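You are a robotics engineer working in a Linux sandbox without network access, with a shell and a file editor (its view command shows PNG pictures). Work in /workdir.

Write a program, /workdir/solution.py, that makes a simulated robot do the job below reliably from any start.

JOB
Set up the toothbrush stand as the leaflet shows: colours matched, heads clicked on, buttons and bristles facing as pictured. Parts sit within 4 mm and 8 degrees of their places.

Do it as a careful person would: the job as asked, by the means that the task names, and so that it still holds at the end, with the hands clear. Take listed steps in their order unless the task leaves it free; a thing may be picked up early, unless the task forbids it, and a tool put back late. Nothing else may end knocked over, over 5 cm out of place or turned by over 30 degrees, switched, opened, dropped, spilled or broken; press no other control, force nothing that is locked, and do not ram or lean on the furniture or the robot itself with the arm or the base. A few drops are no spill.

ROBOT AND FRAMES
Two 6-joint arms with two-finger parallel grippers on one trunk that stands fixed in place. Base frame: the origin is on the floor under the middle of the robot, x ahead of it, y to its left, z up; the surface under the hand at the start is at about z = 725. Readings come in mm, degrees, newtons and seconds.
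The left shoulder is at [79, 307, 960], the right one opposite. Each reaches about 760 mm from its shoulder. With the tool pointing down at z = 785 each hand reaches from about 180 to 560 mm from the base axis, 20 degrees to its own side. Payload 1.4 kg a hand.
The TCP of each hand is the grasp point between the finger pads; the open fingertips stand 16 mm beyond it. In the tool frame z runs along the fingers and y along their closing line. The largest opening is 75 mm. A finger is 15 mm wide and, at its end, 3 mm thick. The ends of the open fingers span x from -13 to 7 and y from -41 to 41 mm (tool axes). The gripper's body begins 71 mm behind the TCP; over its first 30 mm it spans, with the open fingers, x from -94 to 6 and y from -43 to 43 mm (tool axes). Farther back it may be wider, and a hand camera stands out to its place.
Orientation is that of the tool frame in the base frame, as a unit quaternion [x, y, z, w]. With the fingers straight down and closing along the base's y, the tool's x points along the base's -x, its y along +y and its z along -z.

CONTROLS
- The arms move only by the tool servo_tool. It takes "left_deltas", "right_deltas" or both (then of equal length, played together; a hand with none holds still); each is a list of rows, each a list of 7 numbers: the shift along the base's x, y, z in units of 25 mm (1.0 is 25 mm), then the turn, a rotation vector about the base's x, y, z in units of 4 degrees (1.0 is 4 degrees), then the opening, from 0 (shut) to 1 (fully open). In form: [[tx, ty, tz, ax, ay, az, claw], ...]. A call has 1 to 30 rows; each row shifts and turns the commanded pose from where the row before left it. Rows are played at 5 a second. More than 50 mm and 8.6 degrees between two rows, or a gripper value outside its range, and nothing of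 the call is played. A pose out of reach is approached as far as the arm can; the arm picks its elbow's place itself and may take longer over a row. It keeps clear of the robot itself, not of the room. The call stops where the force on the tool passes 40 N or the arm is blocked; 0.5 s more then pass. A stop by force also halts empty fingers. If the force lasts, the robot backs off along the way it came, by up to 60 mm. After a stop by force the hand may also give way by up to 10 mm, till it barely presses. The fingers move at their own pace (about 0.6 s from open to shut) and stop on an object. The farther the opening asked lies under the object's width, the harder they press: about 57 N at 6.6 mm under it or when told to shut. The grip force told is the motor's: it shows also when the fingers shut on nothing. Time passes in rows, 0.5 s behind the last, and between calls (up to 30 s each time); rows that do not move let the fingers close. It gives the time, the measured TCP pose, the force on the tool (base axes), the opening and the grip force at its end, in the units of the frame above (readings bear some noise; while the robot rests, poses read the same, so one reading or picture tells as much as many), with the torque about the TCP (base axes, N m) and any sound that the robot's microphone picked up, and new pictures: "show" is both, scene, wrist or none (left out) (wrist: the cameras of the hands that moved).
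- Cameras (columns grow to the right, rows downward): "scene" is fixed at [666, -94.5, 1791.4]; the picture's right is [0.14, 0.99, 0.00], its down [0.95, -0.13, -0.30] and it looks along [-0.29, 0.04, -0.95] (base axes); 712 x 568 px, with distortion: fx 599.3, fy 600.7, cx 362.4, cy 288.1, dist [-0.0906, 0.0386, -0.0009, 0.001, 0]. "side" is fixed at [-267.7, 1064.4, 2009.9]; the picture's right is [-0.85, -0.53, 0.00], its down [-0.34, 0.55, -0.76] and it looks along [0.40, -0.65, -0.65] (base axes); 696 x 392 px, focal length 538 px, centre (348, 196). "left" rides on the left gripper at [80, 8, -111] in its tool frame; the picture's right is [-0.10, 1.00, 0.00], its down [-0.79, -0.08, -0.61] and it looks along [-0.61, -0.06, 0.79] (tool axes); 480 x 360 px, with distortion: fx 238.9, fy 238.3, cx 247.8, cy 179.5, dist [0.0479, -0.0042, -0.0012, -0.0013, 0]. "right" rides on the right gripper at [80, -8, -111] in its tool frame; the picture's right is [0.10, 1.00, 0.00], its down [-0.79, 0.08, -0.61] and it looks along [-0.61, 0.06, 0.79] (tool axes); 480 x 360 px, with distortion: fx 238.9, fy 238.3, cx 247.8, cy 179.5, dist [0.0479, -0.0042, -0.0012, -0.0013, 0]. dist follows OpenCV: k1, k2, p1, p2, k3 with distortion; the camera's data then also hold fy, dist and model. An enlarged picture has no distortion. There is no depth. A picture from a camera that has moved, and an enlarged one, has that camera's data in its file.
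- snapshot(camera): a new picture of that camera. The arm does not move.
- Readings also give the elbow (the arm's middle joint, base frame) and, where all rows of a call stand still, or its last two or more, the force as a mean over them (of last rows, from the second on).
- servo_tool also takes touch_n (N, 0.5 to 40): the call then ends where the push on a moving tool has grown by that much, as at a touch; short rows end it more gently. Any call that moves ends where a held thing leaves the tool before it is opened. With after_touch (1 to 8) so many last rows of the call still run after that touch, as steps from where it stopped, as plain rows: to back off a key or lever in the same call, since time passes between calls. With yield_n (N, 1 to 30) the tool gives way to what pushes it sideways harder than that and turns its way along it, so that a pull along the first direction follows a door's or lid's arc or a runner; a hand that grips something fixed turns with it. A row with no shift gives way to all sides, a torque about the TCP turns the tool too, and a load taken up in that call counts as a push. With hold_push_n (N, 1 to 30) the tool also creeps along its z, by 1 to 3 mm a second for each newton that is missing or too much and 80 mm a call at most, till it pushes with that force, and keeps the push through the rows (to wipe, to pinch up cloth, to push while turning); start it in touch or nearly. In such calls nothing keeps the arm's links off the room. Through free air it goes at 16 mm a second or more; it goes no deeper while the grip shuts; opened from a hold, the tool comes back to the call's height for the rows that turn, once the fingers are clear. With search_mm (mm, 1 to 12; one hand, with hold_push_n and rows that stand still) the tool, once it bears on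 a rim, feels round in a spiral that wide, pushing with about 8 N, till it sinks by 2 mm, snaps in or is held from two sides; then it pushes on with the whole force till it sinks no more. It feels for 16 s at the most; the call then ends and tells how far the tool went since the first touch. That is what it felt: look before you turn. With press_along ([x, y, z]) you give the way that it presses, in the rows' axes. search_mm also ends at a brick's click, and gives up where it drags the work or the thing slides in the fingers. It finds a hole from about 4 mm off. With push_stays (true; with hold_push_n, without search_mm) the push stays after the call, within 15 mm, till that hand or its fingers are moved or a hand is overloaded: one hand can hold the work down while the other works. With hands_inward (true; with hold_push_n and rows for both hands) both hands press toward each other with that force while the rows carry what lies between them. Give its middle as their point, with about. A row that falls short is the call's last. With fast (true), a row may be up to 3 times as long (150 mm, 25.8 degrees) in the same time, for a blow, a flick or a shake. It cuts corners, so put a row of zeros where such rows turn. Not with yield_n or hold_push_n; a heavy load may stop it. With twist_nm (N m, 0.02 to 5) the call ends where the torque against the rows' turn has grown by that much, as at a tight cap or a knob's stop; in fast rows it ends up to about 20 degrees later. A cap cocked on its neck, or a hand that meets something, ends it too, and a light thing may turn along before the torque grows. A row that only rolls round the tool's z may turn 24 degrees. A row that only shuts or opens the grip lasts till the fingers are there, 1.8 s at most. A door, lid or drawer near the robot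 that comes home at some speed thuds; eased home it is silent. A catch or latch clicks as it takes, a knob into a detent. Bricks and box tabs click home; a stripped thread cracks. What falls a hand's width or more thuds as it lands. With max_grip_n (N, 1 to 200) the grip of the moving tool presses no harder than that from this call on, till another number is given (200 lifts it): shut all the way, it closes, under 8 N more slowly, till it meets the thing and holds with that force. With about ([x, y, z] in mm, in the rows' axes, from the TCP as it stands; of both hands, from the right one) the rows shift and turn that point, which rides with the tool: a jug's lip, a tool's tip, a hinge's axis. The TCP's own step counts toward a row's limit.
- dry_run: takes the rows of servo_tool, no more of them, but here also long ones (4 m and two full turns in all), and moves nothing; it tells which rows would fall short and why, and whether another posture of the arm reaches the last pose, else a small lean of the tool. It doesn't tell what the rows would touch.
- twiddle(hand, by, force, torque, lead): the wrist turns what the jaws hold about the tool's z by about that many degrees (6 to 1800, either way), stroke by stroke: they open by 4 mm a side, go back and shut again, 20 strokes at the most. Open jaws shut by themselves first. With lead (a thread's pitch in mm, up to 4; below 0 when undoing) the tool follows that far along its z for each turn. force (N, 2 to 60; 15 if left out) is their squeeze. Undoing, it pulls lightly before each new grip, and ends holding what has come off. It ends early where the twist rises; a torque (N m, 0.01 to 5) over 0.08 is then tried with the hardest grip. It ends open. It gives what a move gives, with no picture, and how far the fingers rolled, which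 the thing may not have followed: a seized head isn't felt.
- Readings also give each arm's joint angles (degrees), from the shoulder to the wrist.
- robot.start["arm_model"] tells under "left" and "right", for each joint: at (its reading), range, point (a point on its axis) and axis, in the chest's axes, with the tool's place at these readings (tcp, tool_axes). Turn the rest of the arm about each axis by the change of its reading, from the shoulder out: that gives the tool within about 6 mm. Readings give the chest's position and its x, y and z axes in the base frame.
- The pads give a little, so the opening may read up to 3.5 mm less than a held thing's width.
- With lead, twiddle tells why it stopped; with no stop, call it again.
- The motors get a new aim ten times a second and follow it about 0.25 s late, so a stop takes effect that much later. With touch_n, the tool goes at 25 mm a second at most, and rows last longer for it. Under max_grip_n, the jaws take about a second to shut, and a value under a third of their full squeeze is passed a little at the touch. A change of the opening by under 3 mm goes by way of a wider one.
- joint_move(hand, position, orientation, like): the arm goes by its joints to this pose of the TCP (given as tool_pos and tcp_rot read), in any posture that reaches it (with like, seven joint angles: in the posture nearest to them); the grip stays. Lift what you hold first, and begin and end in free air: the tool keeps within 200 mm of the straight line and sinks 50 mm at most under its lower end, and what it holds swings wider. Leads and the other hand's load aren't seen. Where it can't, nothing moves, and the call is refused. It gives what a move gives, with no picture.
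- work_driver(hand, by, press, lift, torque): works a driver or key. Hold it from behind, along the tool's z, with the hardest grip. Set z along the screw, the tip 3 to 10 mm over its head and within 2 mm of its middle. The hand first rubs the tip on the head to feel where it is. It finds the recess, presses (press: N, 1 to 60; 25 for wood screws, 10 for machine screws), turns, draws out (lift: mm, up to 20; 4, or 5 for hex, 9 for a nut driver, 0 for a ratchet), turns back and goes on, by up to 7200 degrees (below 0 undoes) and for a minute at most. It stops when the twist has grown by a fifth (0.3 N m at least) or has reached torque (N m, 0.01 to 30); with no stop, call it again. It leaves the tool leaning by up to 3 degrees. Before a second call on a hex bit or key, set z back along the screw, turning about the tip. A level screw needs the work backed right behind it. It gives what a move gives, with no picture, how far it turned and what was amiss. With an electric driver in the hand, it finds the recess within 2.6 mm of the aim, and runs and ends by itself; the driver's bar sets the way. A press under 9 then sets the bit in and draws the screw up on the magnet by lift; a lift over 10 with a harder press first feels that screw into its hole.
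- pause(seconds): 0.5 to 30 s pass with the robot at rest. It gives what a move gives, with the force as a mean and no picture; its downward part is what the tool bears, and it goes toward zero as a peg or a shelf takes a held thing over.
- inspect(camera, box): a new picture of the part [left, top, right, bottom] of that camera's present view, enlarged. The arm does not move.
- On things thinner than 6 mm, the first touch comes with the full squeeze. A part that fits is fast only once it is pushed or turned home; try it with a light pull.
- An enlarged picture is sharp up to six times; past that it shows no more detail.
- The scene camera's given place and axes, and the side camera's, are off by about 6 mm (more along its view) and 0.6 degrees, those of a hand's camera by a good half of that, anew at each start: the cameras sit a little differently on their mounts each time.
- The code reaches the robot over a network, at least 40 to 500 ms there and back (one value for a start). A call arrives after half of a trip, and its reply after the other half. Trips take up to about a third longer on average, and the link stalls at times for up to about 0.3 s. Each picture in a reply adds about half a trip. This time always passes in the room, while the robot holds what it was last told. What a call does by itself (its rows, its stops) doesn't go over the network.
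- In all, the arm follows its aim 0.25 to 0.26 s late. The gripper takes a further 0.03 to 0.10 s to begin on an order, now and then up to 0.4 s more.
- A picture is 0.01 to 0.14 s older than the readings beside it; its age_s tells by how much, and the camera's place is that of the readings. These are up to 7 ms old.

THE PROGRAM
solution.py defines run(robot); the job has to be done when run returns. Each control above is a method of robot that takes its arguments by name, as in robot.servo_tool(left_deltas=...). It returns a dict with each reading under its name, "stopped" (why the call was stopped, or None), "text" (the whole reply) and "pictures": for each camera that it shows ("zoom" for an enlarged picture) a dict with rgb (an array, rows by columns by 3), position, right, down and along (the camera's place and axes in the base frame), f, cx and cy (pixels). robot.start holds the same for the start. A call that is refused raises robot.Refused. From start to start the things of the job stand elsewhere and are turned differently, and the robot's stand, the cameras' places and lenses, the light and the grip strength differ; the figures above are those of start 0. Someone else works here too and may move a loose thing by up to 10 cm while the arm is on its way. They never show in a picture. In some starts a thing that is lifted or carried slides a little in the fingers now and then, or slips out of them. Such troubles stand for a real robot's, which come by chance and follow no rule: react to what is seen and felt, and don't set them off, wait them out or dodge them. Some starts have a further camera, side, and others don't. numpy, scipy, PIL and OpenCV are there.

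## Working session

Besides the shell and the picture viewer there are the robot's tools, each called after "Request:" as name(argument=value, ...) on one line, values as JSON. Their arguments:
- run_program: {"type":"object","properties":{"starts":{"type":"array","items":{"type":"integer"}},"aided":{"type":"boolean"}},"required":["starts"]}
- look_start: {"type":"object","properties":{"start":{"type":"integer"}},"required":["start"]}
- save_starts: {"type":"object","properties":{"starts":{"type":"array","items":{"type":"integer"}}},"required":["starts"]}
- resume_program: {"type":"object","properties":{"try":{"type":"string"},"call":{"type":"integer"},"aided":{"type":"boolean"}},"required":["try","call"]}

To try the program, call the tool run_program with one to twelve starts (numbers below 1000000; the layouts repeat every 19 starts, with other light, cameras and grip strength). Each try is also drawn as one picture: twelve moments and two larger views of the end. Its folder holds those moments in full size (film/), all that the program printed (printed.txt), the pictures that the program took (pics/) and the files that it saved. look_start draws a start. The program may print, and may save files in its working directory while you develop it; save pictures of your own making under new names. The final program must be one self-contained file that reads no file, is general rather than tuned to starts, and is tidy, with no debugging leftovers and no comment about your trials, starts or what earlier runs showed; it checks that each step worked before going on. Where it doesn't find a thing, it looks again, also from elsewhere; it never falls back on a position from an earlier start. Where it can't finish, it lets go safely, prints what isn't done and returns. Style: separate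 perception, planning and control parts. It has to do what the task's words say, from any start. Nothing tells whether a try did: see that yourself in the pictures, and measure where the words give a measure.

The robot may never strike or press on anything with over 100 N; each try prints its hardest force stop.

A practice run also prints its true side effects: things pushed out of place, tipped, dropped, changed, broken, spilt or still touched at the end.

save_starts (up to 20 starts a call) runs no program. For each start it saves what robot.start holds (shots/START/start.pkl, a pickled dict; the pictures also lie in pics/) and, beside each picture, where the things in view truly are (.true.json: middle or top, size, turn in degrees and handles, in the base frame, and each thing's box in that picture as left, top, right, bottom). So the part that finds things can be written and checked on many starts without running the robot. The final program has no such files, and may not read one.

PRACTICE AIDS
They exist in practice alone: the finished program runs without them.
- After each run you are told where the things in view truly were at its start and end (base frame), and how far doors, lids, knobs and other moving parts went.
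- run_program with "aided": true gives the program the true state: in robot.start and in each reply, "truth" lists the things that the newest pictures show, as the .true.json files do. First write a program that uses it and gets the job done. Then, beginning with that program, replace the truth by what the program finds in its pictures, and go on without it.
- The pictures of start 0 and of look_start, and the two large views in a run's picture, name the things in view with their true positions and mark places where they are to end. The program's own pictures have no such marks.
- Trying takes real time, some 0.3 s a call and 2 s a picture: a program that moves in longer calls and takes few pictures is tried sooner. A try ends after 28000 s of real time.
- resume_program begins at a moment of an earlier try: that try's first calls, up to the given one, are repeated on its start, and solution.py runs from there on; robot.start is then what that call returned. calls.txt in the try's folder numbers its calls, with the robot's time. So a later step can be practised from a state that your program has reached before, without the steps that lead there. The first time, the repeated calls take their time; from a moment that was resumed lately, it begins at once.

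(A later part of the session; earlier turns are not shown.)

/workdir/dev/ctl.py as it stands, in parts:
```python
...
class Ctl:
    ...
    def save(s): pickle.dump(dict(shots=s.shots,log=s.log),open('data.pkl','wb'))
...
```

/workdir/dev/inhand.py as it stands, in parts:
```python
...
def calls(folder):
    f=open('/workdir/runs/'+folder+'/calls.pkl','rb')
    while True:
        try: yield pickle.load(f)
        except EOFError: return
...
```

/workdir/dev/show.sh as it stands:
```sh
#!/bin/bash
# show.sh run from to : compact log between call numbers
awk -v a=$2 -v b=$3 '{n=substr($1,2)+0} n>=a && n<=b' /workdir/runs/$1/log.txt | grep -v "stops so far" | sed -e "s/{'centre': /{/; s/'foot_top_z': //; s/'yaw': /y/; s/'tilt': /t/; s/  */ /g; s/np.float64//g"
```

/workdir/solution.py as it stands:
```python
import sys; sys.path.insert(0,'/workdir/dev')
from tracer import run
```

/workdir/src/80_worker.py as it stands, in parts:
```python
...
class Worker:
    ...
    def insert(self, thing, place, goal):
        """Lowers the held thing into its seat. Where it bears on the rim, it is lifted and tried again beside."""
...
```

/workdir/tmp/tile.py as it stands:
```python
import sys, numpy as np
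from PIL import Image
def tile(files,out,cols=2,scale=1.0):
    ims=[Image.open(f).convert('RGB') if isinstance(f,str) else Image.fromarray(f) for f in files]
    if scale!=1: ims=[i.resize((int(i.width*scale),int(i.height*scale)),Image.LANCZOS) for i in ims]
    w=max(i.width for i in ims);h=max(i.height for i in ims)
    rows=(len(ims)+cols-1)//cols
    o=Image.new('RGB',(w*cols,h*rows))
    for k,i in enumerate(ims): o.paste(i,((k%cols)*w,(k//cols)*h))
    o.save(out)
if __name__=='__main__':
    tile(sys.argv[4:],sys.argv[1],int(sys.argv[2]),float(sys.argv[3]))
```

```bash
cd /workdir; grep -n "PLAN beaker" runs/015_start21/log.txt | head -2;  n=$(grep "PLAN beaker" runs/015_start21/log.txt | head -1 | sed 's/\[\([0-9]*\) .*/\1/'); dev/show.sh 015_start21 $((n+10)) $((n+45)) | cut -c1-210
```

```text
420:[465 1016s] PLAN beaker 0.0 right hd28 t20 at[539. -79. 800.] 3s 
[476 1057s] see right z beak:120/1.00/2
[476 1057s] aligned [0.3 1.4 1.6] [ 0.1 -0.3 -0. ] 
[478 1060s] see right z beak:120/0.97/1
[478 1060s] aligned [ 0.1 0.4 -0.4] [ 0.2 -0.4 -0.1] 
[479 1062s] gripped beaker w 49.5 in hand 
[481 1065s] see right z beak:120/0.88/1
[481 1065s] lifted hd31 t19 at[ 2. 1. 75.] plan hd30 t20 at[ 0. 0. 75.] {[541.0, -75.0, 787.0], y-144.0, t0, [748.0, 825.0]}
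[481 1065s] set 0.0 ('stand', 'hd53 t19 at[ 271. -146. 812.]', 140) 0s
[481 1065s] way right 40 4.4s
[484 1078s] see right beak:120/0.97/1 stan:69/0.78/1 rack:42/1.00/1 hold:56/1.00/1 puhand:11/0.91/0 -
[486 1083s] see right beak:120/0.97/0 rack:35/1.00/1 stan:36/0.92/3 puhand:31/0.97/0 thhead:40/0.88/1 orhand:10/0.80/0 - disp:11/1.00/0 - hold:18/0.94/1 - puring:11/0.91/0 -
[487 1086s] move rel [-0.1 0.7 55.2] rot [-0.1 -0.2 -0.1] sd [0.7 0.8 0.7] 2.0 push -0.0 F [-0.5, 0.2, -0.2] 
[488 1086s] see right z beak:91/0.97/1 stan:44/0.95/0
[488 1086s] aligned [ 0.9 -0.1 0.9] [ 0.2 -0. -0.1] rel [-0.9 0.2 55.1] rot [-0.2 0.1 -0.2] sd [0.6 0.5 0.6] 1.5
[489 1090s] move rel [-1. -1.4 11.8] rot [-0.2 0.1 -0.3] sd [0.9 1. 0.9] 1.5 push -0.0 F [-0.3, -0.4, -0.1] 
[490 1090s] see right z beak:89/1.00/1 stan:73/0.99/1
[491 1092s] move rel [-1.9 -0.8 11.5] rot [-0.3 0.4 -0.2] sd [0.4 0.6 0.6] 1.3 push -0.0 F [-0.4, -0.4, -1.2] 
[492 1092s] see right z beak:87/1.00/1 stan:73/0.99/1
[493 1095s] move rel [ 1.4 -0.2 11.8] rot [-0.1 -0.3 -0.1] sd [0.4 0.7 0.6] 1.1 push -0.0 F [-0.9, 0.2, -0.6] 
[494 1095s] see right z beak:89/0.99/0 stan:74/0.97/1
[495 1097s] move rel [ 0.8 0.1 11.9] rot [ 0. -0.1 -0.1] sd [0.4 0.5 0.5] 1.0 push -0.0 F [-0.1, 0.0, -0.2] 
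[496 1097s] see right z beak:89/0.99/0 stan:74/0.99/2
[496 1097s] aligned [-1. 0.5 -0.5] [-0. 0.1 0.1] rel [ 0.9 -0.9 12. ] rot [-0. -0.1 -0.2] sd [0.3 0.2 0.4] 0.9
[497 1100s] move rel [0.2 0.6 3.2] rot [ 0. -0.1 -0. ] sd [0.5 0.7 0.6] 0.9 push -0.0 F [-0.6, -1.9, 7.6] 
[498 1102s] move rel [-0.1 0.1 3.3] rot [-0.2 0.1 -0.3] sd [0.5 0.7 0.6] 0.9 push 2.5 F [-0.2, -0.4, 3.6] 
[500 1105s] move rel [ 1.1 2.4 12.4] rot [-0.1 -0. -0.2] sd [0.6 0.8 0.7] 0.9 push -0.0 F [-0.2, 0.6, 0.1] 
[501 1106s] move rel [ 1.4 1.3 12.3] rot [ 0.3 -0.2 0.1] sd [1.9 1.5 1.3] 1.5 push -0.0 F [1.4, 0.8, -1.4] 
[502 1106s] see right z beak:89/0.98/1 stan:72/0.99/1
[502 1106s] aligned [-0.6 -0.7 -1.7] [-0.1 0.1 -0.2] rel [ 1. 0.6 13.2] rot [ 0.1 -0.1 0.4] sd [0.5 0.4 0.8] 1.2
[503 1110s] move rel [-1.1 0.2 3.6] rot [-0.1 0.4 0.4] sd [0.7 0.8 0.9] 1.2 push -0.0 F [-1.6, -1.6, 9.1] 
[504 1111s] move rel [-1.1 -0.1 3.7] rot [-0. 0.3 0.4] sd [0.7 0.8 0.9] 1.2 push 2.5 F [0.7, -1.1, 4.8] 
[506 1114s] move rel [-1.6 -0.2 11.1] rot [-0. 0.2 0.4] sd [0.7 0.8 0.9] 1.2 push -0.0 F [-0.4, -0.3, 0.1] 
[507 1116s] move rel [ 0.2 0. 10. ] rot [0. 0.3 0.1] sd [2. 1.5 1.5] 1.6 push -0.0 F [-0.5, 0.7, 0.9] 
[508 1116s] see right z beak:89/0.98/0 stan:74/0.99/1
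[509 1118s] move rel [ 1.8 1.3 10.6] rot [ 0.1 -0. 0.4] sd [0.6 0.7 0.9] 1.3 push -0.0 F [0.6, -0.5, -1.0] 
[510 1118s] see right z beak:89/0.98/0 stan:72/0.99/2
[510 1118s] aligned [-0.4 0.5 0.9] [-0. -0.1 0.2] rel [ 1.7 0.3 10.6] rot [0. 0. 0.6] sd [0.4 0.3 0.7] 1.1
```

```bash
cd /workdir; python3 - <<'E'
import pickle,sys
sys.path.insert(0,'tmp')
from tile import tile
from PIL import Image
import numpy as np
f=open('/workdir/runs/015_start21/calls.pkl','rb'); n=0
while True:
    try: name,k,r=pickle.load(f)
    except EOFError: break
    if n in (481,490,496,497,498,502,503,504):
        T=r.get('truth') or []
        print(n,name,[ (t['centre'],t['tilt'],t['foot_top_z']) for t in T if t['name'] in('rinsing beaker',)], [t['centre'] for t in T if 'stand' in t['name']], r.get('right_tool_pos'))
    n+=1
    if n>505: break
ims=[Image.open(p).convert('RGB') for p in ('runs/015_start38/ov/0343_scene.jpg','runs/015_start38/ov/0351_scene.jpg','runs/015_start38/ov/0348_right.jpg','runs/015_start21/ov/0496_right.jpg')]
ims=[i.resize((712,int(712*i.height/i.width))) for i in ims]
W=Image.new('RGB',(1424,1136))
for k,i in enumerate(ims): W.paste(i,(712*(k%2),568*(k//2)))
W.save('tmp/v.png')
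E
```

```text
481 inspect [([541.0, -75.0, 787.0], 0, [748.0, 825.0])] [[325.0, -45.0, 755.0]] None
490 inspect [([274.0, -145.0, 786.0], 2, [746.0, 825.0])] [[325.0, -45.0, 755.0]] None
496 inspect [([276.0, -143.0, 784.0], 1, [746.0, 823.0])] [[325.0, -45.0, 755.0]] None
497 servo_tool [([275.0, -143.0, 776.0], 2, [737.0, 815.0])] [[325.0, -45.0, 755.0]] [276.4, -143.8, 809.5]
498 servo_tool [([275.0, -143.0, 776.0], 2, [737.0, 815.0])] [[325.0, -45.0, 755.0]] [276.4, -144.1, 809.6]
502 inspect [([276.0, -142.0, 785.0], 1, [746.0, 824.0])] [[325.0, -45.0, 755.0]] None
503 servo_tool [([275.0, -143.0, 776.0], 2, [737.0, 815.0])] [[325.0, -45.0, 755.0]] [276.1, -143.8, 809.3]
504 servo_tool [([275.0, -143.0, 776.0], 2, [737.0, 815.0])] [[325.0, -45.0, 755.0]] [276.2, -144.2, 809.4]
```

View /workdir/tmp/v.png

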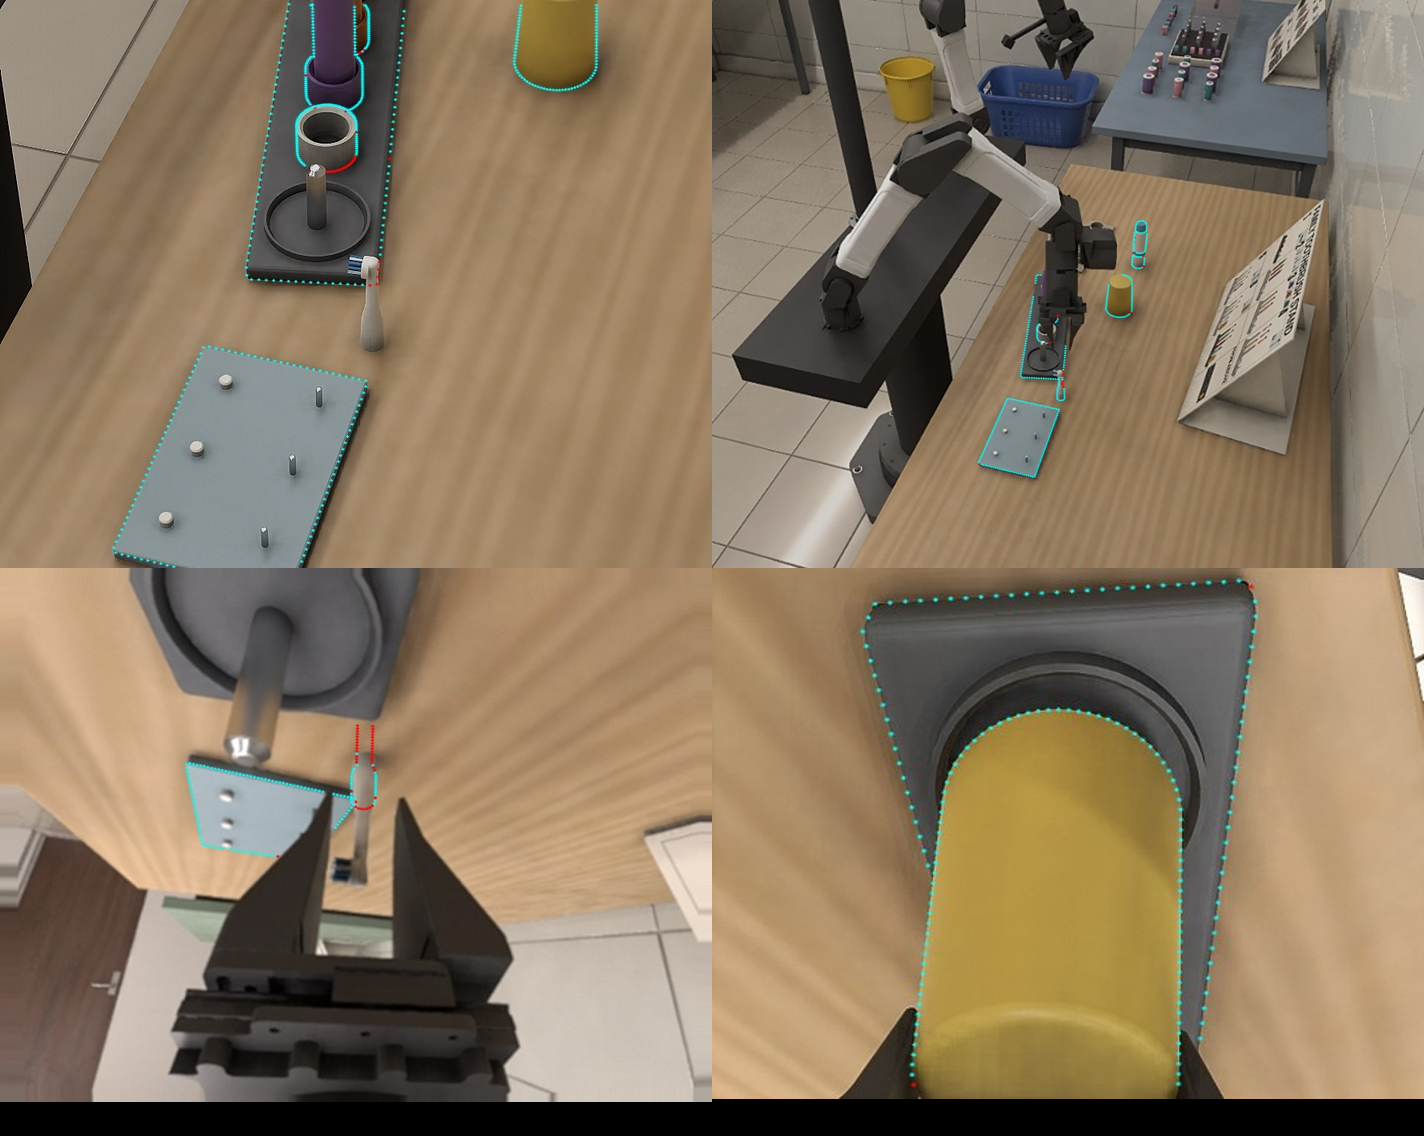

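```bash
cd /workdir; for r in 015_start33 015_start30; do echo == $r; dev/show.sh $r 0 700 | grep -v " see " | grep -E "PLAN|SLIDE|slid|TROUBLE|!!|PUT|LOOK|AROUND|TWIST|DRAW|drawn|INSP|END|OVER" | cut -c1-200 ; done; for r in 015_start33 015_start30 015_start38; do dev/show.sh $r 0 700 | grep -B6 "PUT beaker" | grep move | tail -1; done
```

```text
== 015_start33
[12 14s] AROUND lost: []
[12 14s] SLIDES job 91.2 [600. 4. 16.] [(array([506., -5., -31.]), (29.3), [])] 5s
[12 14s] SLIDE right hd20 t20 at[-63. -0. 40.] [506. -5. -31.]
[32 69s] slid to [511. -2. -28.] {[516.0, -3.0, 755.0], y-29.0, t0, [725.0, 785.0]}
[32 69s] PLAN green handle 0.2 left hd-54 t10 at[427. 197. 840.] 1s 
[60 122s] PUT green handle rel [-0. -0. 0.5] rot [-0.3 0.4 -0. ] sd [0.3 0.2 0.6] 4.9 {[413.0, 54.0, 811.0], y-29.0, t0, [737.0, 885.0]}
[64 133s] LOOK AT green handle [ 0.02 -0.82 0.57] [409. 53. 811.] lean0 y-29 sd 0.8 {[413.0, 54.0, 811.0], y-29.0, t0, [737.0, 885.0]}
[64 133s] PLAN orange handle 0.3 left hd-44 t10 at[438. 327. 839.] 1s 
[93 194s] PUT orange handle rel [ 0.3 -0.2 0. ] rot [-0.1 0.3 0.1] sd [0.3 0.3 0.6] 5.1 {[461.0, 28.0, 811.0], y-30.0, t0, [737.0, 885.0]}
[98 210s] LOOK AT orange handle [ 0.01 -0.97 0.23] [458. 27. 811.] lean0 y-29 sd 0.9 {[461.0, 28.0, 811.0], y-30.0, t0, [737.0, 885.0]}
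[98 210s] PLAN purple handle 0.4 left hd-75 t20 at[433. 261. 840.] 1s 
[148 291s] PUT purple handle rel [-0.3 0.5 0.3] rot [-0.2 0.2 -0. ] sd [0.4 0.2 0.5] 5.2 {[509.0, 2.0, 811.0], y-30.0, t0, [737.0, 885.0]}
[153 305s] LOOK AT purple handle [ 0. -0.95 0.32] [507. 1. 811.] lean0 y-30 sd 0.9 {[509.0, 2.0, 811.0], y-30.0, t0, [737.0, 885.0]}
[153 305s] PLAN green ring 1.3 right hd-10 t20 at[ 523. -409. 744.] 0s 
[198 379s] PUT green ring rel [-0.2 0.3 -0.5] rot [-0.1 0.1 -0.8] sd [0.3 0.2 0.4] 4.4 {[413.0, 55.0, 863.0], y25.0, t0, [859.0, 867.0]}
[199 379s] PLAN orange ring inf left hd1 t-90 at[ 783. -347. 733.] 0s 
[199 379s] DRAW 2.7 right [[0.19, -0.71, 0.68, 758.61], [-0.98, -0.14, 0.13, -348.01], [-0.0, -0.69, -0.72, 741.82]]
[213 408s] drawn to [ 729. -344. 729.] lean0 y1 {[729.0, -344.0, 729.0], y86.0, t0, [725.0, 733.0]}
[214 408s] PLAN orange ring 2.6 right hd-9 t50 at[ 720. -344. 741.] 0s 
[261 466s] PUT orange ring rel [-0. 0. -0.6] rot [ 0. 0. -2.8] sd [0.4 0.2 0.2] 11.3 {[461.0, 28.0, 863.0], y144.0, t0, [859.0, 867.0]}
[262 466s] PLAN purple ring 1.4 right hd-9 t30 at[ 553. -367. 743.] 0s 
[299 510s] PUT purple ring rel [-0.3 -0.3 -0.6] rot [ 0. 0. -1.6] sd [0.4 0.2 0.3] 4.7 {[509.0, 1.0, 863.0], y141.0, t0, [859.0, 867.0]}
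[300 510s] PLAN first head 0.6 right hd16 t20 at[ 474. -181. 758.] 0s 
[343 585s] !! ['heard: snap']
[348 590s] PUT first head rel [ 0. -0.1 -0.2] rot [-0.1 0.1 0.8] sd [0.2 0.3 0.4] 1.6 {[411.0, 52.0, 903.0], y-29.0, t0, [867.0, 938.0]}
[349 590s] PLAN second head 0.6 right hd16 t20 at[ 488. -230. 758.] 1s 
[378 647s] !! ['heard: snap']
[383 653s] PUT second head rel [ 0. -0.2 -0.6] rot [ 0.1 -0. 0.5] sd [0.2 0.3 0.4] 2.0 {[460.0, 24.0, 903.0], y-29.0, t0, [867.0, 938.0]}
[384 653s] PLAN third head 0.7 right hd17 t28 at[ 500. -278. 758.] 0s 
[414 722s] !! ['heard: snap']
[419 728s] PUT third head rel [-0. -0.1 -0.3] rot [ 0. -0.1 -0.3] sd [0.2 0.3 0.3] 1.5 {[507.0, -1.0, 903.0], y-30.0, t1, [867.0, 938.0]}
[420 728s] PLAN dispenser 4.3 left hd-3 t20 at[559. 234. 786.] 6s 
[449 807s] PUT dispenser rel [ 2.6 -0.6 0.1] rot [-0.1 -0.1 3.2] sd [1.7 1.7 0.2] 2.7 {[425.0, -90.0, 783.0], y-103.0, t0, [725.0, 841.0]}
[450 807s] PLAN dispenser 1.2 right hd33 t30 at[422. -92. 824.] 4s 
[480 869s] PUT dispenser rel [1.2 3.2 0. ] rot [ 0.1 -0.1 -0.2] sd [1.8 2.3 0.2] 2.5 {[467.0, -448.0, 783.0], y-156.0, t0, [725.0, 841.0]}
[481 869s] PLAN dispenser 1.2 right hd-21 t30 at[ 468. -449. 824.] 1s 
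[505 900s] PUT dispenser rel [-0.1 2.9 -0. ] rot [ 0.1 -0.1 0.2] sd [1.8 2.3 0.2] 2.4 {[511.0, -448.0, 783.0], y-154.0, t0, [725.0, 841.0]}
[506 900s] PLAN dispenser 1.2 right hd-20 t30 at[ 513. -449. 824.] 1s 
[528 928s] PUT dispenser rel [ 0.5 0.5 -0. ] rot [ 0. -0. 0.2] sd [1.8 2.3 0.2] 2.4 {[509.0, -449.0, 783.0], y-153.0, t0, [725.0, 841.0]}
[529 928s] PLAN dispenser 1.2 right hd-20 t30 at[ 510. -450. 824.] 1s 
[562 974s] PUT dispenser rel [0.8 0.4 0.6] rot [ 0.2 -0.2 -4.6] sd [0.2 0.2 0.4] 2.4 {[558.0, -25.0, 795.0], y-71.0, t0, [737.0, 853.0]}
[563 974s] PLAN beaker 1.3 right hd12 t50 at[ 640. -214. 797.] 1s 
[594 1023s] PUT beaker rel [-0.2 0.1 -0. ] rot [-0. -0.4 2.3] sd [0.3 0.2 0.2] 3.3 {[614.0, -58.0, 775.0], y20.0, t0, [737.0, 813.0]}
[599 1037s] INSPECT []
[603 1048s] LOOK AT first head [ 0.03 -0.91 0.41] [409. 52. 903.] lean0 y-29 sd 1.5 {[412.0, 52.0, 903.0], y-29.0, t0, [867.0, 938.0]}
[606 1057s] LOOK AT second head [-0.06 -0.95 0.31] [457. 25. 903.] lean0 y-29 sd 1.7 {[460.0, 24.0, 903.0], y-29.0, t0, [867.0, 938.0]}
[609 1065s] LOOK AT third head [-0.02 -0.92 0.38] [506. -0. 903.] lean1 y-29 sd 1.8 {[507.0, -1.0, 903.0], y-30.0, t0, [867.0, 938.0]}
[611 1076s] END cpu 327
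== 015_start30
[12 14s] AROUND lost: []
[12 14s] SLIDES job 45.1 [536. 78. 7.] [(array([483., 106., -5.]), (13.8), [])] 5s
[12 14s] SLIDE left hd-30 t10 at[-8. 0. 40.] [483. 106. -5.]
[32 68s] slid to [493. 100. -3.] {[486.0, 102.0, 755.0], y-3.0, t0, [725.0, 785.0]}
[32 68s] PLAN green handle 0.2 left hd-59 t10 at[393. 225. 840.] 2s 
[69 116s] PUT green handle rel [-0.2 -0.1 0.1] rot [-0.3 0.4 -0.1] sd [0.3 0.2 0.6] 8.5 {[369.0, 108.0, 811.0], y-3.0, t0, [737.0, 885.0]}
[73 127s] LOOK AT green handle [-0.17 -0.84 0.51] [375. 106. 811.] lean0 y-3 sd 0.8 {[369.0, 108.0, 811.0], y-3.0, t0, [737.0, 885.0]}
[73 127s] PLAN orange handle 0.4 left hd-59 t10 at[367. 354. 839.] 1s 
[109 193s] PUT orange handle rel [-0.2 0.4 0.3] rot [-0.3 0.6 -0.1] sd [0.3 0.2 0.6] 8.6 {[424.0, 106.0, 811.0], y-3.0, t0, [737.0, 885.0]}
[114 207s] LOOK AT orange handle [ 0.05 -0.95 0.32] [430. 104. 811.] lean0 y-3 sd 0.8 {[424.0, 106.0, 811.0], y-3.0, t0, [737.0, 885.0]}
[114 207s] PLAN purple handle 0.3 left hd-49 t10 at[380. 290. 840.] 2s 
[143 264s] PUT purple handle rel [-0.2 0.5 0.2] rot [-0.5 0.5 0.2] sd [0.3 0.2 0.6] 4.9 {[479.0, 103.0, 811.0], y-4.0, t0, [737.0, 885.0]}
[148 278s] LOOK AT purple handle [-0.1 -0.93 0.36] [485. 101. 811.] lean0 y-4 sd 0.8 {[479.0, 103.0, 811.0], y-4.0, t0, [737.0, 885.0]}
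[148 278s] PLAN green ring 1.3 right hd11 t20 at[ 392. -234. 743.] 1s 
[185 345s] PUT green ring rel [-0.2 0.2 -0.5] rot [-0.1 0. -0. ] sd [0.3 0.2 0.4] 4.5 {[368.0, 108.0, 863.0], y83.0, t0, [859.0, 867.0]}
[186 345s] PLAN orange ring 1.9 right hd-10 t40 at[ 662. -401. 743.] 0s 
[220 408s] PUT orange ring rel [ 0. 0.1 -0.4] rot [-0.1 0.1 -1.2] sd [0.4 0.2 0.3] 5.8 {[424.0, 106.0, 863.0], y63.0, t0, [859.0, 867.0]}
[221 408s] PLAN purple ring 1.9 right hd-1 t40 at[ 575. -349. 743.] 0s 
[253 465s] PUT purple ring rel [-0. -0.2 -0.3] rot [ 0. 0. -0.] sd [0.4 0.2 0.3] 5.5 {[479.0, 103.0, 863.0], y102.0, t0, [859.0, 867.0]}
[254 465s] PLAN first head 0.9 right hd-5 t20 at[ 548. -155. 758.] 0s 
[301 542s] !! ['heard: snap']
[306 547s] PUT first head rel [ 0. -0.1 -0.3] rot [ 0.1 -0.1 2. ] sd [0.2 0.3 0.4] 1.6 {[369.0, 105.0, 903.0], y-1.0, t1, [867.0, 938.0]}
[307 547s] PLAN second head 0.9 right hd-1 t30 at[ 554. -205. 758.] 0s 
[340 621s] !! ['heard: snap']
[345 627s] PUT second head rel [-0.2 -0.1 -0.3] rot [-0.2 0.1 1.2] sd [0.2 0.3 0.3] 2.0 {[423.0, 103.0, 903.0], y-2.0, t0, [867.0, 938.0]}
[346 627s] PLAN third head 1.4 right hd-0 t40 at[ 560. -254. 757.] 0s 
[388 708s] !! ['heard: snap']
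[393 714s] PUT third head rel [-0.1 -0.1 -0.4] rot [-0. -0.1 0.2] sd [0.2 0.3 0.3] 2.7 {[478.0, 100.0, 903.0], y-1.0, t1, [867.0, 938.0]}
[397 726s] LOOK AT third head [-0.03 -0.96 0.28] [484. 101. 902.] lean0 y-4 sd 2.7 {[478.0, 100.0, 903.0], y-1.0, t1, [867.0, 938.0]}
[400 733s] LOOK AT third head [ 0.04 -0.97 0.23] [484. 101. 902.] lean0 y-3 sd 1.6 {[478.0, 100.0, 903.0], y-1.0, t1, [867.0, 938.0]}
[400 733s] PLAN dispenser 0.9 left hd3 t10 at[495. 296. 786.] 2s 
[435 796s] PUT dispenser rel [ 0.7 -0.1 0.9] rot [-0.2 0. 0.1] sd [0.3 0.2 0.5] 2.7 {[534.0, 99.0, 795.0], y-123.0, t0, [737.0, 853.0]}
[436 796s] PLAN beaker 0.1 left hd-42 t30 at[487. -72. 799.] 2s 
[467 854s] PUT beaker rel [0.3 0.7 0.4] rot [-0.5 -0.1 1.4] sd [0.3 0.3 0.4] 3.4 {[599.0, 96.0, 775.0], y-178.0, t0, [737.0, 813.0]}
[472 867s] INSPECT []
[476 881s] LOOK AT green handle [-0.01 -0.98 0.2 ] [374. 107. 811.] lean0 y-2 sd 0.8 {[369.0, 108.0, 811.0], y-2.0, t0, [737.0, 885.0]}
[479 891s] LOOK AT purple handle [-0.08 -0.91 0.41] [484. 101. 811.] lean0 y-5 sd 0.8 {[479.0, 103.0, 811.0], y-5.0, t0, [737.0, 885.0]}
[482 899s] LOOK AT first head [-0. -0.92 0.39] [373. 106. 902.] lean0 y0 sd 1.8 {[369.0, 106.0, 903.0], y0.0, t0, [867.0, 938.0]}
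[485 907s] LOOK AT second head [-0.13 -0.92 0.36] [428. 104. 902.] lean0 y-2 sd 1.8 {[423.0, 103.0, 903.0], y-2.0, t0, [867.0, 938.0]}
[488 917s] LOOK AT third head [-0.13 -0.94 0.33] [483. 101. 902.] lean0 y-2 sd 2.0 {[479.0, 100.0, 903.0], y-1.0, t1, [867.0, 938.0]}
[490 929s] END cpu 289
[589 1018s] move rel [-0.6 0.8 0.4] rot [0.1 0.1 0.8] sd [1. 1.1 0.5] 1.5 push 2.5 F [1.1, -0.1, 1.1] 
[462 850s] move rel [-0.2 0.4 0.7] rot [ 0.2 -0. 0.4] sd [0.9 1.1 0.7] 1.3 push -0.0 F [0.5, 1.1, 2.4] 
[438 933s] move rel [ 0.9 -0.1 0.9] rot [ 0.1 -0.3 1. ] sd [0.5 1. 0.6] 1.2 push -0.0 F [0.0, 0.8, 1.8] 
```

```bash
cd /workdir; dev/show.sh 015_start33 440 562 | grep -v " see " | grep -E "PLAN|set |lifted|gripped|PUT" | cut -c1-200; dev/show.sh 015_start21 0 470 | grep -v " see " | grep -E "PLAN|SLIDE|slid|TROUBLE|!!|PUT|LOOK|AROUND|TWIST|DRAW|drawn|INSP|END|OVER" | cut -c1-190
```

```text
[449 807s] PUT dispenser rel [ 2.6 -0.6 0.1] rot [-0.1 -0.1 3.2] sd [1.7 1.7 0.2] 2.7 {[425.0, -90.0, 783.0], y-103.0, t0, [725.0, 841.0]}
[450 807s] PLAN dispenser 1.2 right hd33 t30 at[422. -92. 824.] 4s 
[466 847s] gripped dispenser w 25.4 in hand 
[468 849s] lifted hd61 t29 at[-0. 1. 97.] plan hd60 t30 at[ 0. 0. 99.] {[422.0, -92.0, 807.0], y-103.0, t1, [749.0, 866.0]}
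[468 849s] set 4.3 (None, 'hd-19 t29 at[ 466. -450. 822.]', -80) 3s
[480 869s] PUT dispenser rel [1.2 3.2 0. ] rot [ 0.1 -0.1 -0.2] sd [1.8 2.3 0.2] 2.5 {[467.0, -448.0, 783.0], y-156.0, t0, [725.0, 841.0]}
[481 869s] PLAN dispenser 1.2 right hd-21 t30 at[ 468. -449. 824.] 1s 
[492 882s] gripped dispenser w 25.8 in hand 
[494 884s] lifted hd61 t30 at[-0. 1. 96.] plan hd60 t30 at[ 0. 0. 99.] {[463.0, -447.0, 805.0], y-156.0, t1, [747.0, 863.0]}
[494 884s] set 4.2 (None, 'hd-19 t30 at[ 511. -450. 821.]', -80) 4s
[505 900s] PUT dispenser rel [-0.1 2.9 -0. ] rot [ 0.1 -0.1 0.2] sd [1.8 2.3 0.2] 2.4 {[511.0, -448.0, 783.0], y-154.0, t0, [725.0, 841.0]}
[506 900s] PLAN dispenser 1.2 right hd-20 t30 at[ 513. -449. 824.] 1s 
[515 912s] gripped dispenser w 25.5 in hand 
[517 914s] lifted hd61 t30 at[-0. 0. 98.] plan hd60 t30 at[ 0. 0. 99.] {[508.0, -447.0, 805.0], y-154.0, t1, [746.0, 863.0]}
[517 914s] set 4.2 (None, 'hd-19 t30 at[ 510. -450. 823.]', -80) 3s
[528 928s] PUT dispenser rel [ 0.5 0.5 -0. ] rot [ 0. -0. 0.2] sd [1.8 2.3 0.2] 2.4 {[509.0, -449.0, 783.0], y-153.0, t0, [725.0, 841.0]}
[529 928s] PLAN dispenser 1.2 right hd-20 t30 at[ 510. -450. 824.] 1s 
[538 940s] gripped dispenser w 25.6 in hand 
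[540 942s] lifted hd61 t30 at[ 0. 1. 98.] plan hd60 t30 at[ 0. 0. 99.] {[507.0, -448.0, 805.0], y-153.0, t1, [747.0, 863.0]}
[540 942s] set 1.2 ('stand', 'hd62 t29 at[555. -25. 834.]', 30) 0s
[562 974s] PUT dispenser rel [0.8 0.4 0.6] rot [ 0.2 -0.2 -4.6] sd [0.2 0.2 0.4] 2.4 {[558.0, -25.0, 795.0], y-71.0, t0, [737.0, 853.0]}
[12 20s] AROUND lost: []
[12 20s] SLIDES job 22.8 [ 455. 115. -171.] [(array([ 330., -59., -114.]), (7.7), ['green ring'])] 4s
[12 20s] PLAN green ring 6.0 left hd-49 t20 at[378. -43. 743.] 5s 
[43 102s] PUT green ring rel [-1.3 1.3 -0. ] rot [0. 0. 0.] sd [2.8 3.4 0.2] 4.1 {[600.0, 405.0, 729.0], y154.0, t0, [725.0, 733.0]}
[43 102s] SLIDE left hd100 t10 at[-7. -0. 40.] [ 330. -59. -114.]
[63 152s] slid to [ 321. -47. -118.] {[325.0, -45.0, 755.0], y-117.0, t0, [725.0, 785.0]}
[63 152s] PLAN green handle 0.0 left hd-24 t20 at[319. 252. 842.] 2s 
[94 216s] PUT green handle rel [-0.3 0.3 -0.6] rot [-0.6 -0. 0.1] sd [0.2 0.3 0.5] 0.9 {[380.0, 60.0, 811.0], y-117.0, t0, [737.0, 885.0]}
[95 216s] PLAN orange handle 0.1 left hd-14 t20 at[370. 372. 841.] 2s 
[129 298s] PUT orange handle rel [ 0. -0.2 -0.7] rot [0.1 0.2 0. ] sd [0.2 0.3 0.5] 0.9 {[353.0, 11.0, 811.0], y-118.0, t0, [737.0, 885.0]}
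[130 298s] PLAN purple handle 0.1 left hd-13 t20 at[344. 312. 841.] 2s 
[161 377s] PUT purple handle rel [-0.3 0. -0.7] rot [-0.1 -0. -0.1] sd [0.2 0.3 0.5] 0.9 {[329.0, -38.0, 811.0], y-118.0, t0, [737.0, 885.0]}
[162 377s] PLAN green ring 1.3 left hd11 t20 at[599. 402. 743.] 0s 
[171 403s] TROUBLE in grasp : the green ring is not where it was
[172 403s] PLAN green ring 1.3 left hd10 t20 at[506. 367. 744.] 0s 
[207 469s] PUT green ring rel [-0.1 0.4 -0.2] rot [-0.1 0. 0.2] sd [0.3 0.2 0.4] 4.7 {[380.0, 60.0, 863.0], y118.0, t0, [859.0, 867.0]}
[208 469s] PLAN orange ring 1.3 right hd-7 t20 at[ 488. -385. 744.] 0s 
[245 546s] PUT orange ring rel [-0.1 -0.4 0.1] rot [0.1 0.1 0.4] sd [0.3 0.2 0.4] 4.7 {[354.0, 11.0, 863.0], y45.0, t0, [859.0, 867.0]}
[246 546s] PLAN purple ring 1.3 right hd7 t20 at[ 537. -270. 744.] 0s 
[293 640s] PUT purple ring rel [-0.2 -0.2 -0.4] rot [ 0. 0. -0.1] sd [0.3 0.2 0.4] 4.7 {[329.0, -38.0, 863.0], y-138.0, t0, [859.0, 867.0]}
[294 640s] PLAN first head 1.7 right hd38 t30 at[ 424. -195. 757.] 1s 
[336 742s] !! ['heard: snap']
[341 748s] PUT first head rel [-0.1 -0. -0.2] rot [-0.1 -0. 0.7] sd [0.2 0.4 0.4] 4.9 {[377.0, 61.0, 903.0], y-121.0, t0, [867.0, 938.0]}
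[345 761s] LOOK AT first head [ 0.17 -0.9 0.41] [377. 56. 903.] lean0 y-117 sd 4.8 {[377.0, 61.0, 903.0], y-121.0, t0, [867.0, 938.0]}
[348 771s] LOOK AT first head [ 0.12 -0.95 0.29] [377. 57. 903.] lean0 y-117 sd 4.8 {[377.0, 61.0, 903.0], y-121.0, t0, [867.0, 938.0]}
[348 771s] PLAN second head 0.9 right hd27 t20 at[ 448. -239. 758.] 1s 
[388 856s] !! ['heard: snap']
[393 862s] PUT second head rel [0.3 0.1 0.2] rot [-0.1 -0.3 0.2] sd [0.2 0.3 0.4] 2.0 {[351.0, 11.0, 903.0], y-117.0, t0, [867.0, 938.0]}
[394 862s] PLAN third head 0.8 right hd25 t9 at[ 472. -283. 758.] 1s 
[431 940s] !! ['heard: snap']
[436 946s] PUT third head rel [-0. -0. -0.1] rot [0.2 0.2 1.1] sd [0.2 0.3 0.5] 2.2 {[326.0, -36.0, 903.0], y-116.0, t0, [867.0, 938.0]}
[437 946s] PLAN dispenser 0.3 left hd-39 t0 at[541. 251. 786.] 2s 
[464 1016s] PUT dispenser rel [ 0.4 -0.4 0.7] rot [-0. -0.3 0.8] sd [0.2 0.2 0.5] 2.6 {[304.0, -88.0, 795.0], y-100.0, t0, [737.0, 853.0]}
[465 1016s] PLAN beaker 0.0 right hd28 t20 at[539. -79. 800.] 3s 
```

```bash
cd /workdir; ls; ls src dev; wc -l src/*; cat dev/use.sh
```

```text
dev
pics
runs
shots
solution.py
src
start0
tmp
dev:
__pycache__
armov.py
bench.py
btnfit.py
calib.py
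ctl.py
dbg1.py
dump.py
ed.py
exp1.py
exp2.py
feas.py
feas2.py
harness.py
headfit.py
inhand.py
kin.py
lag.py
lag2.py
layout.py
load.py
offline.py
pic.py
rim.py
shape.json
shape.py
show.sh
topdown.py
tracer.py
track.py
use.sh
worst.py
yawbad.py
yawtest.py
yawtest2.py

src:
10_geometry.py
20_models.py
30_belief.py
40_vision.py
50_scene.py
60_reach.py
62_transfer.py
64_stand.py
70_driver.py
80_worker.py
90_job.py
   172 src/10_geometry.py
   167 src/20_models.py
   166 src/30_belief.py
   295 src/40_vision.py
   374 src/50_scene.py
   223 src/60_reach.py
   182 src/62_transfer.py
   139 src/64_stand.py
    94 src/70_driver.py
   387 src/80_worker.py
   191 src/90_job.py
  2390 total
#!/bin/bash
# use.sh dev|final
if [ "$1" = final ]; then cat /workdir/src/*.py > /workdir/solution.py; else printf "import sys; sys.path.insert(0,'/workdir/dev')\nfrom ${2:-tracer} import run\n" > /workdir/solution.py; fi
```

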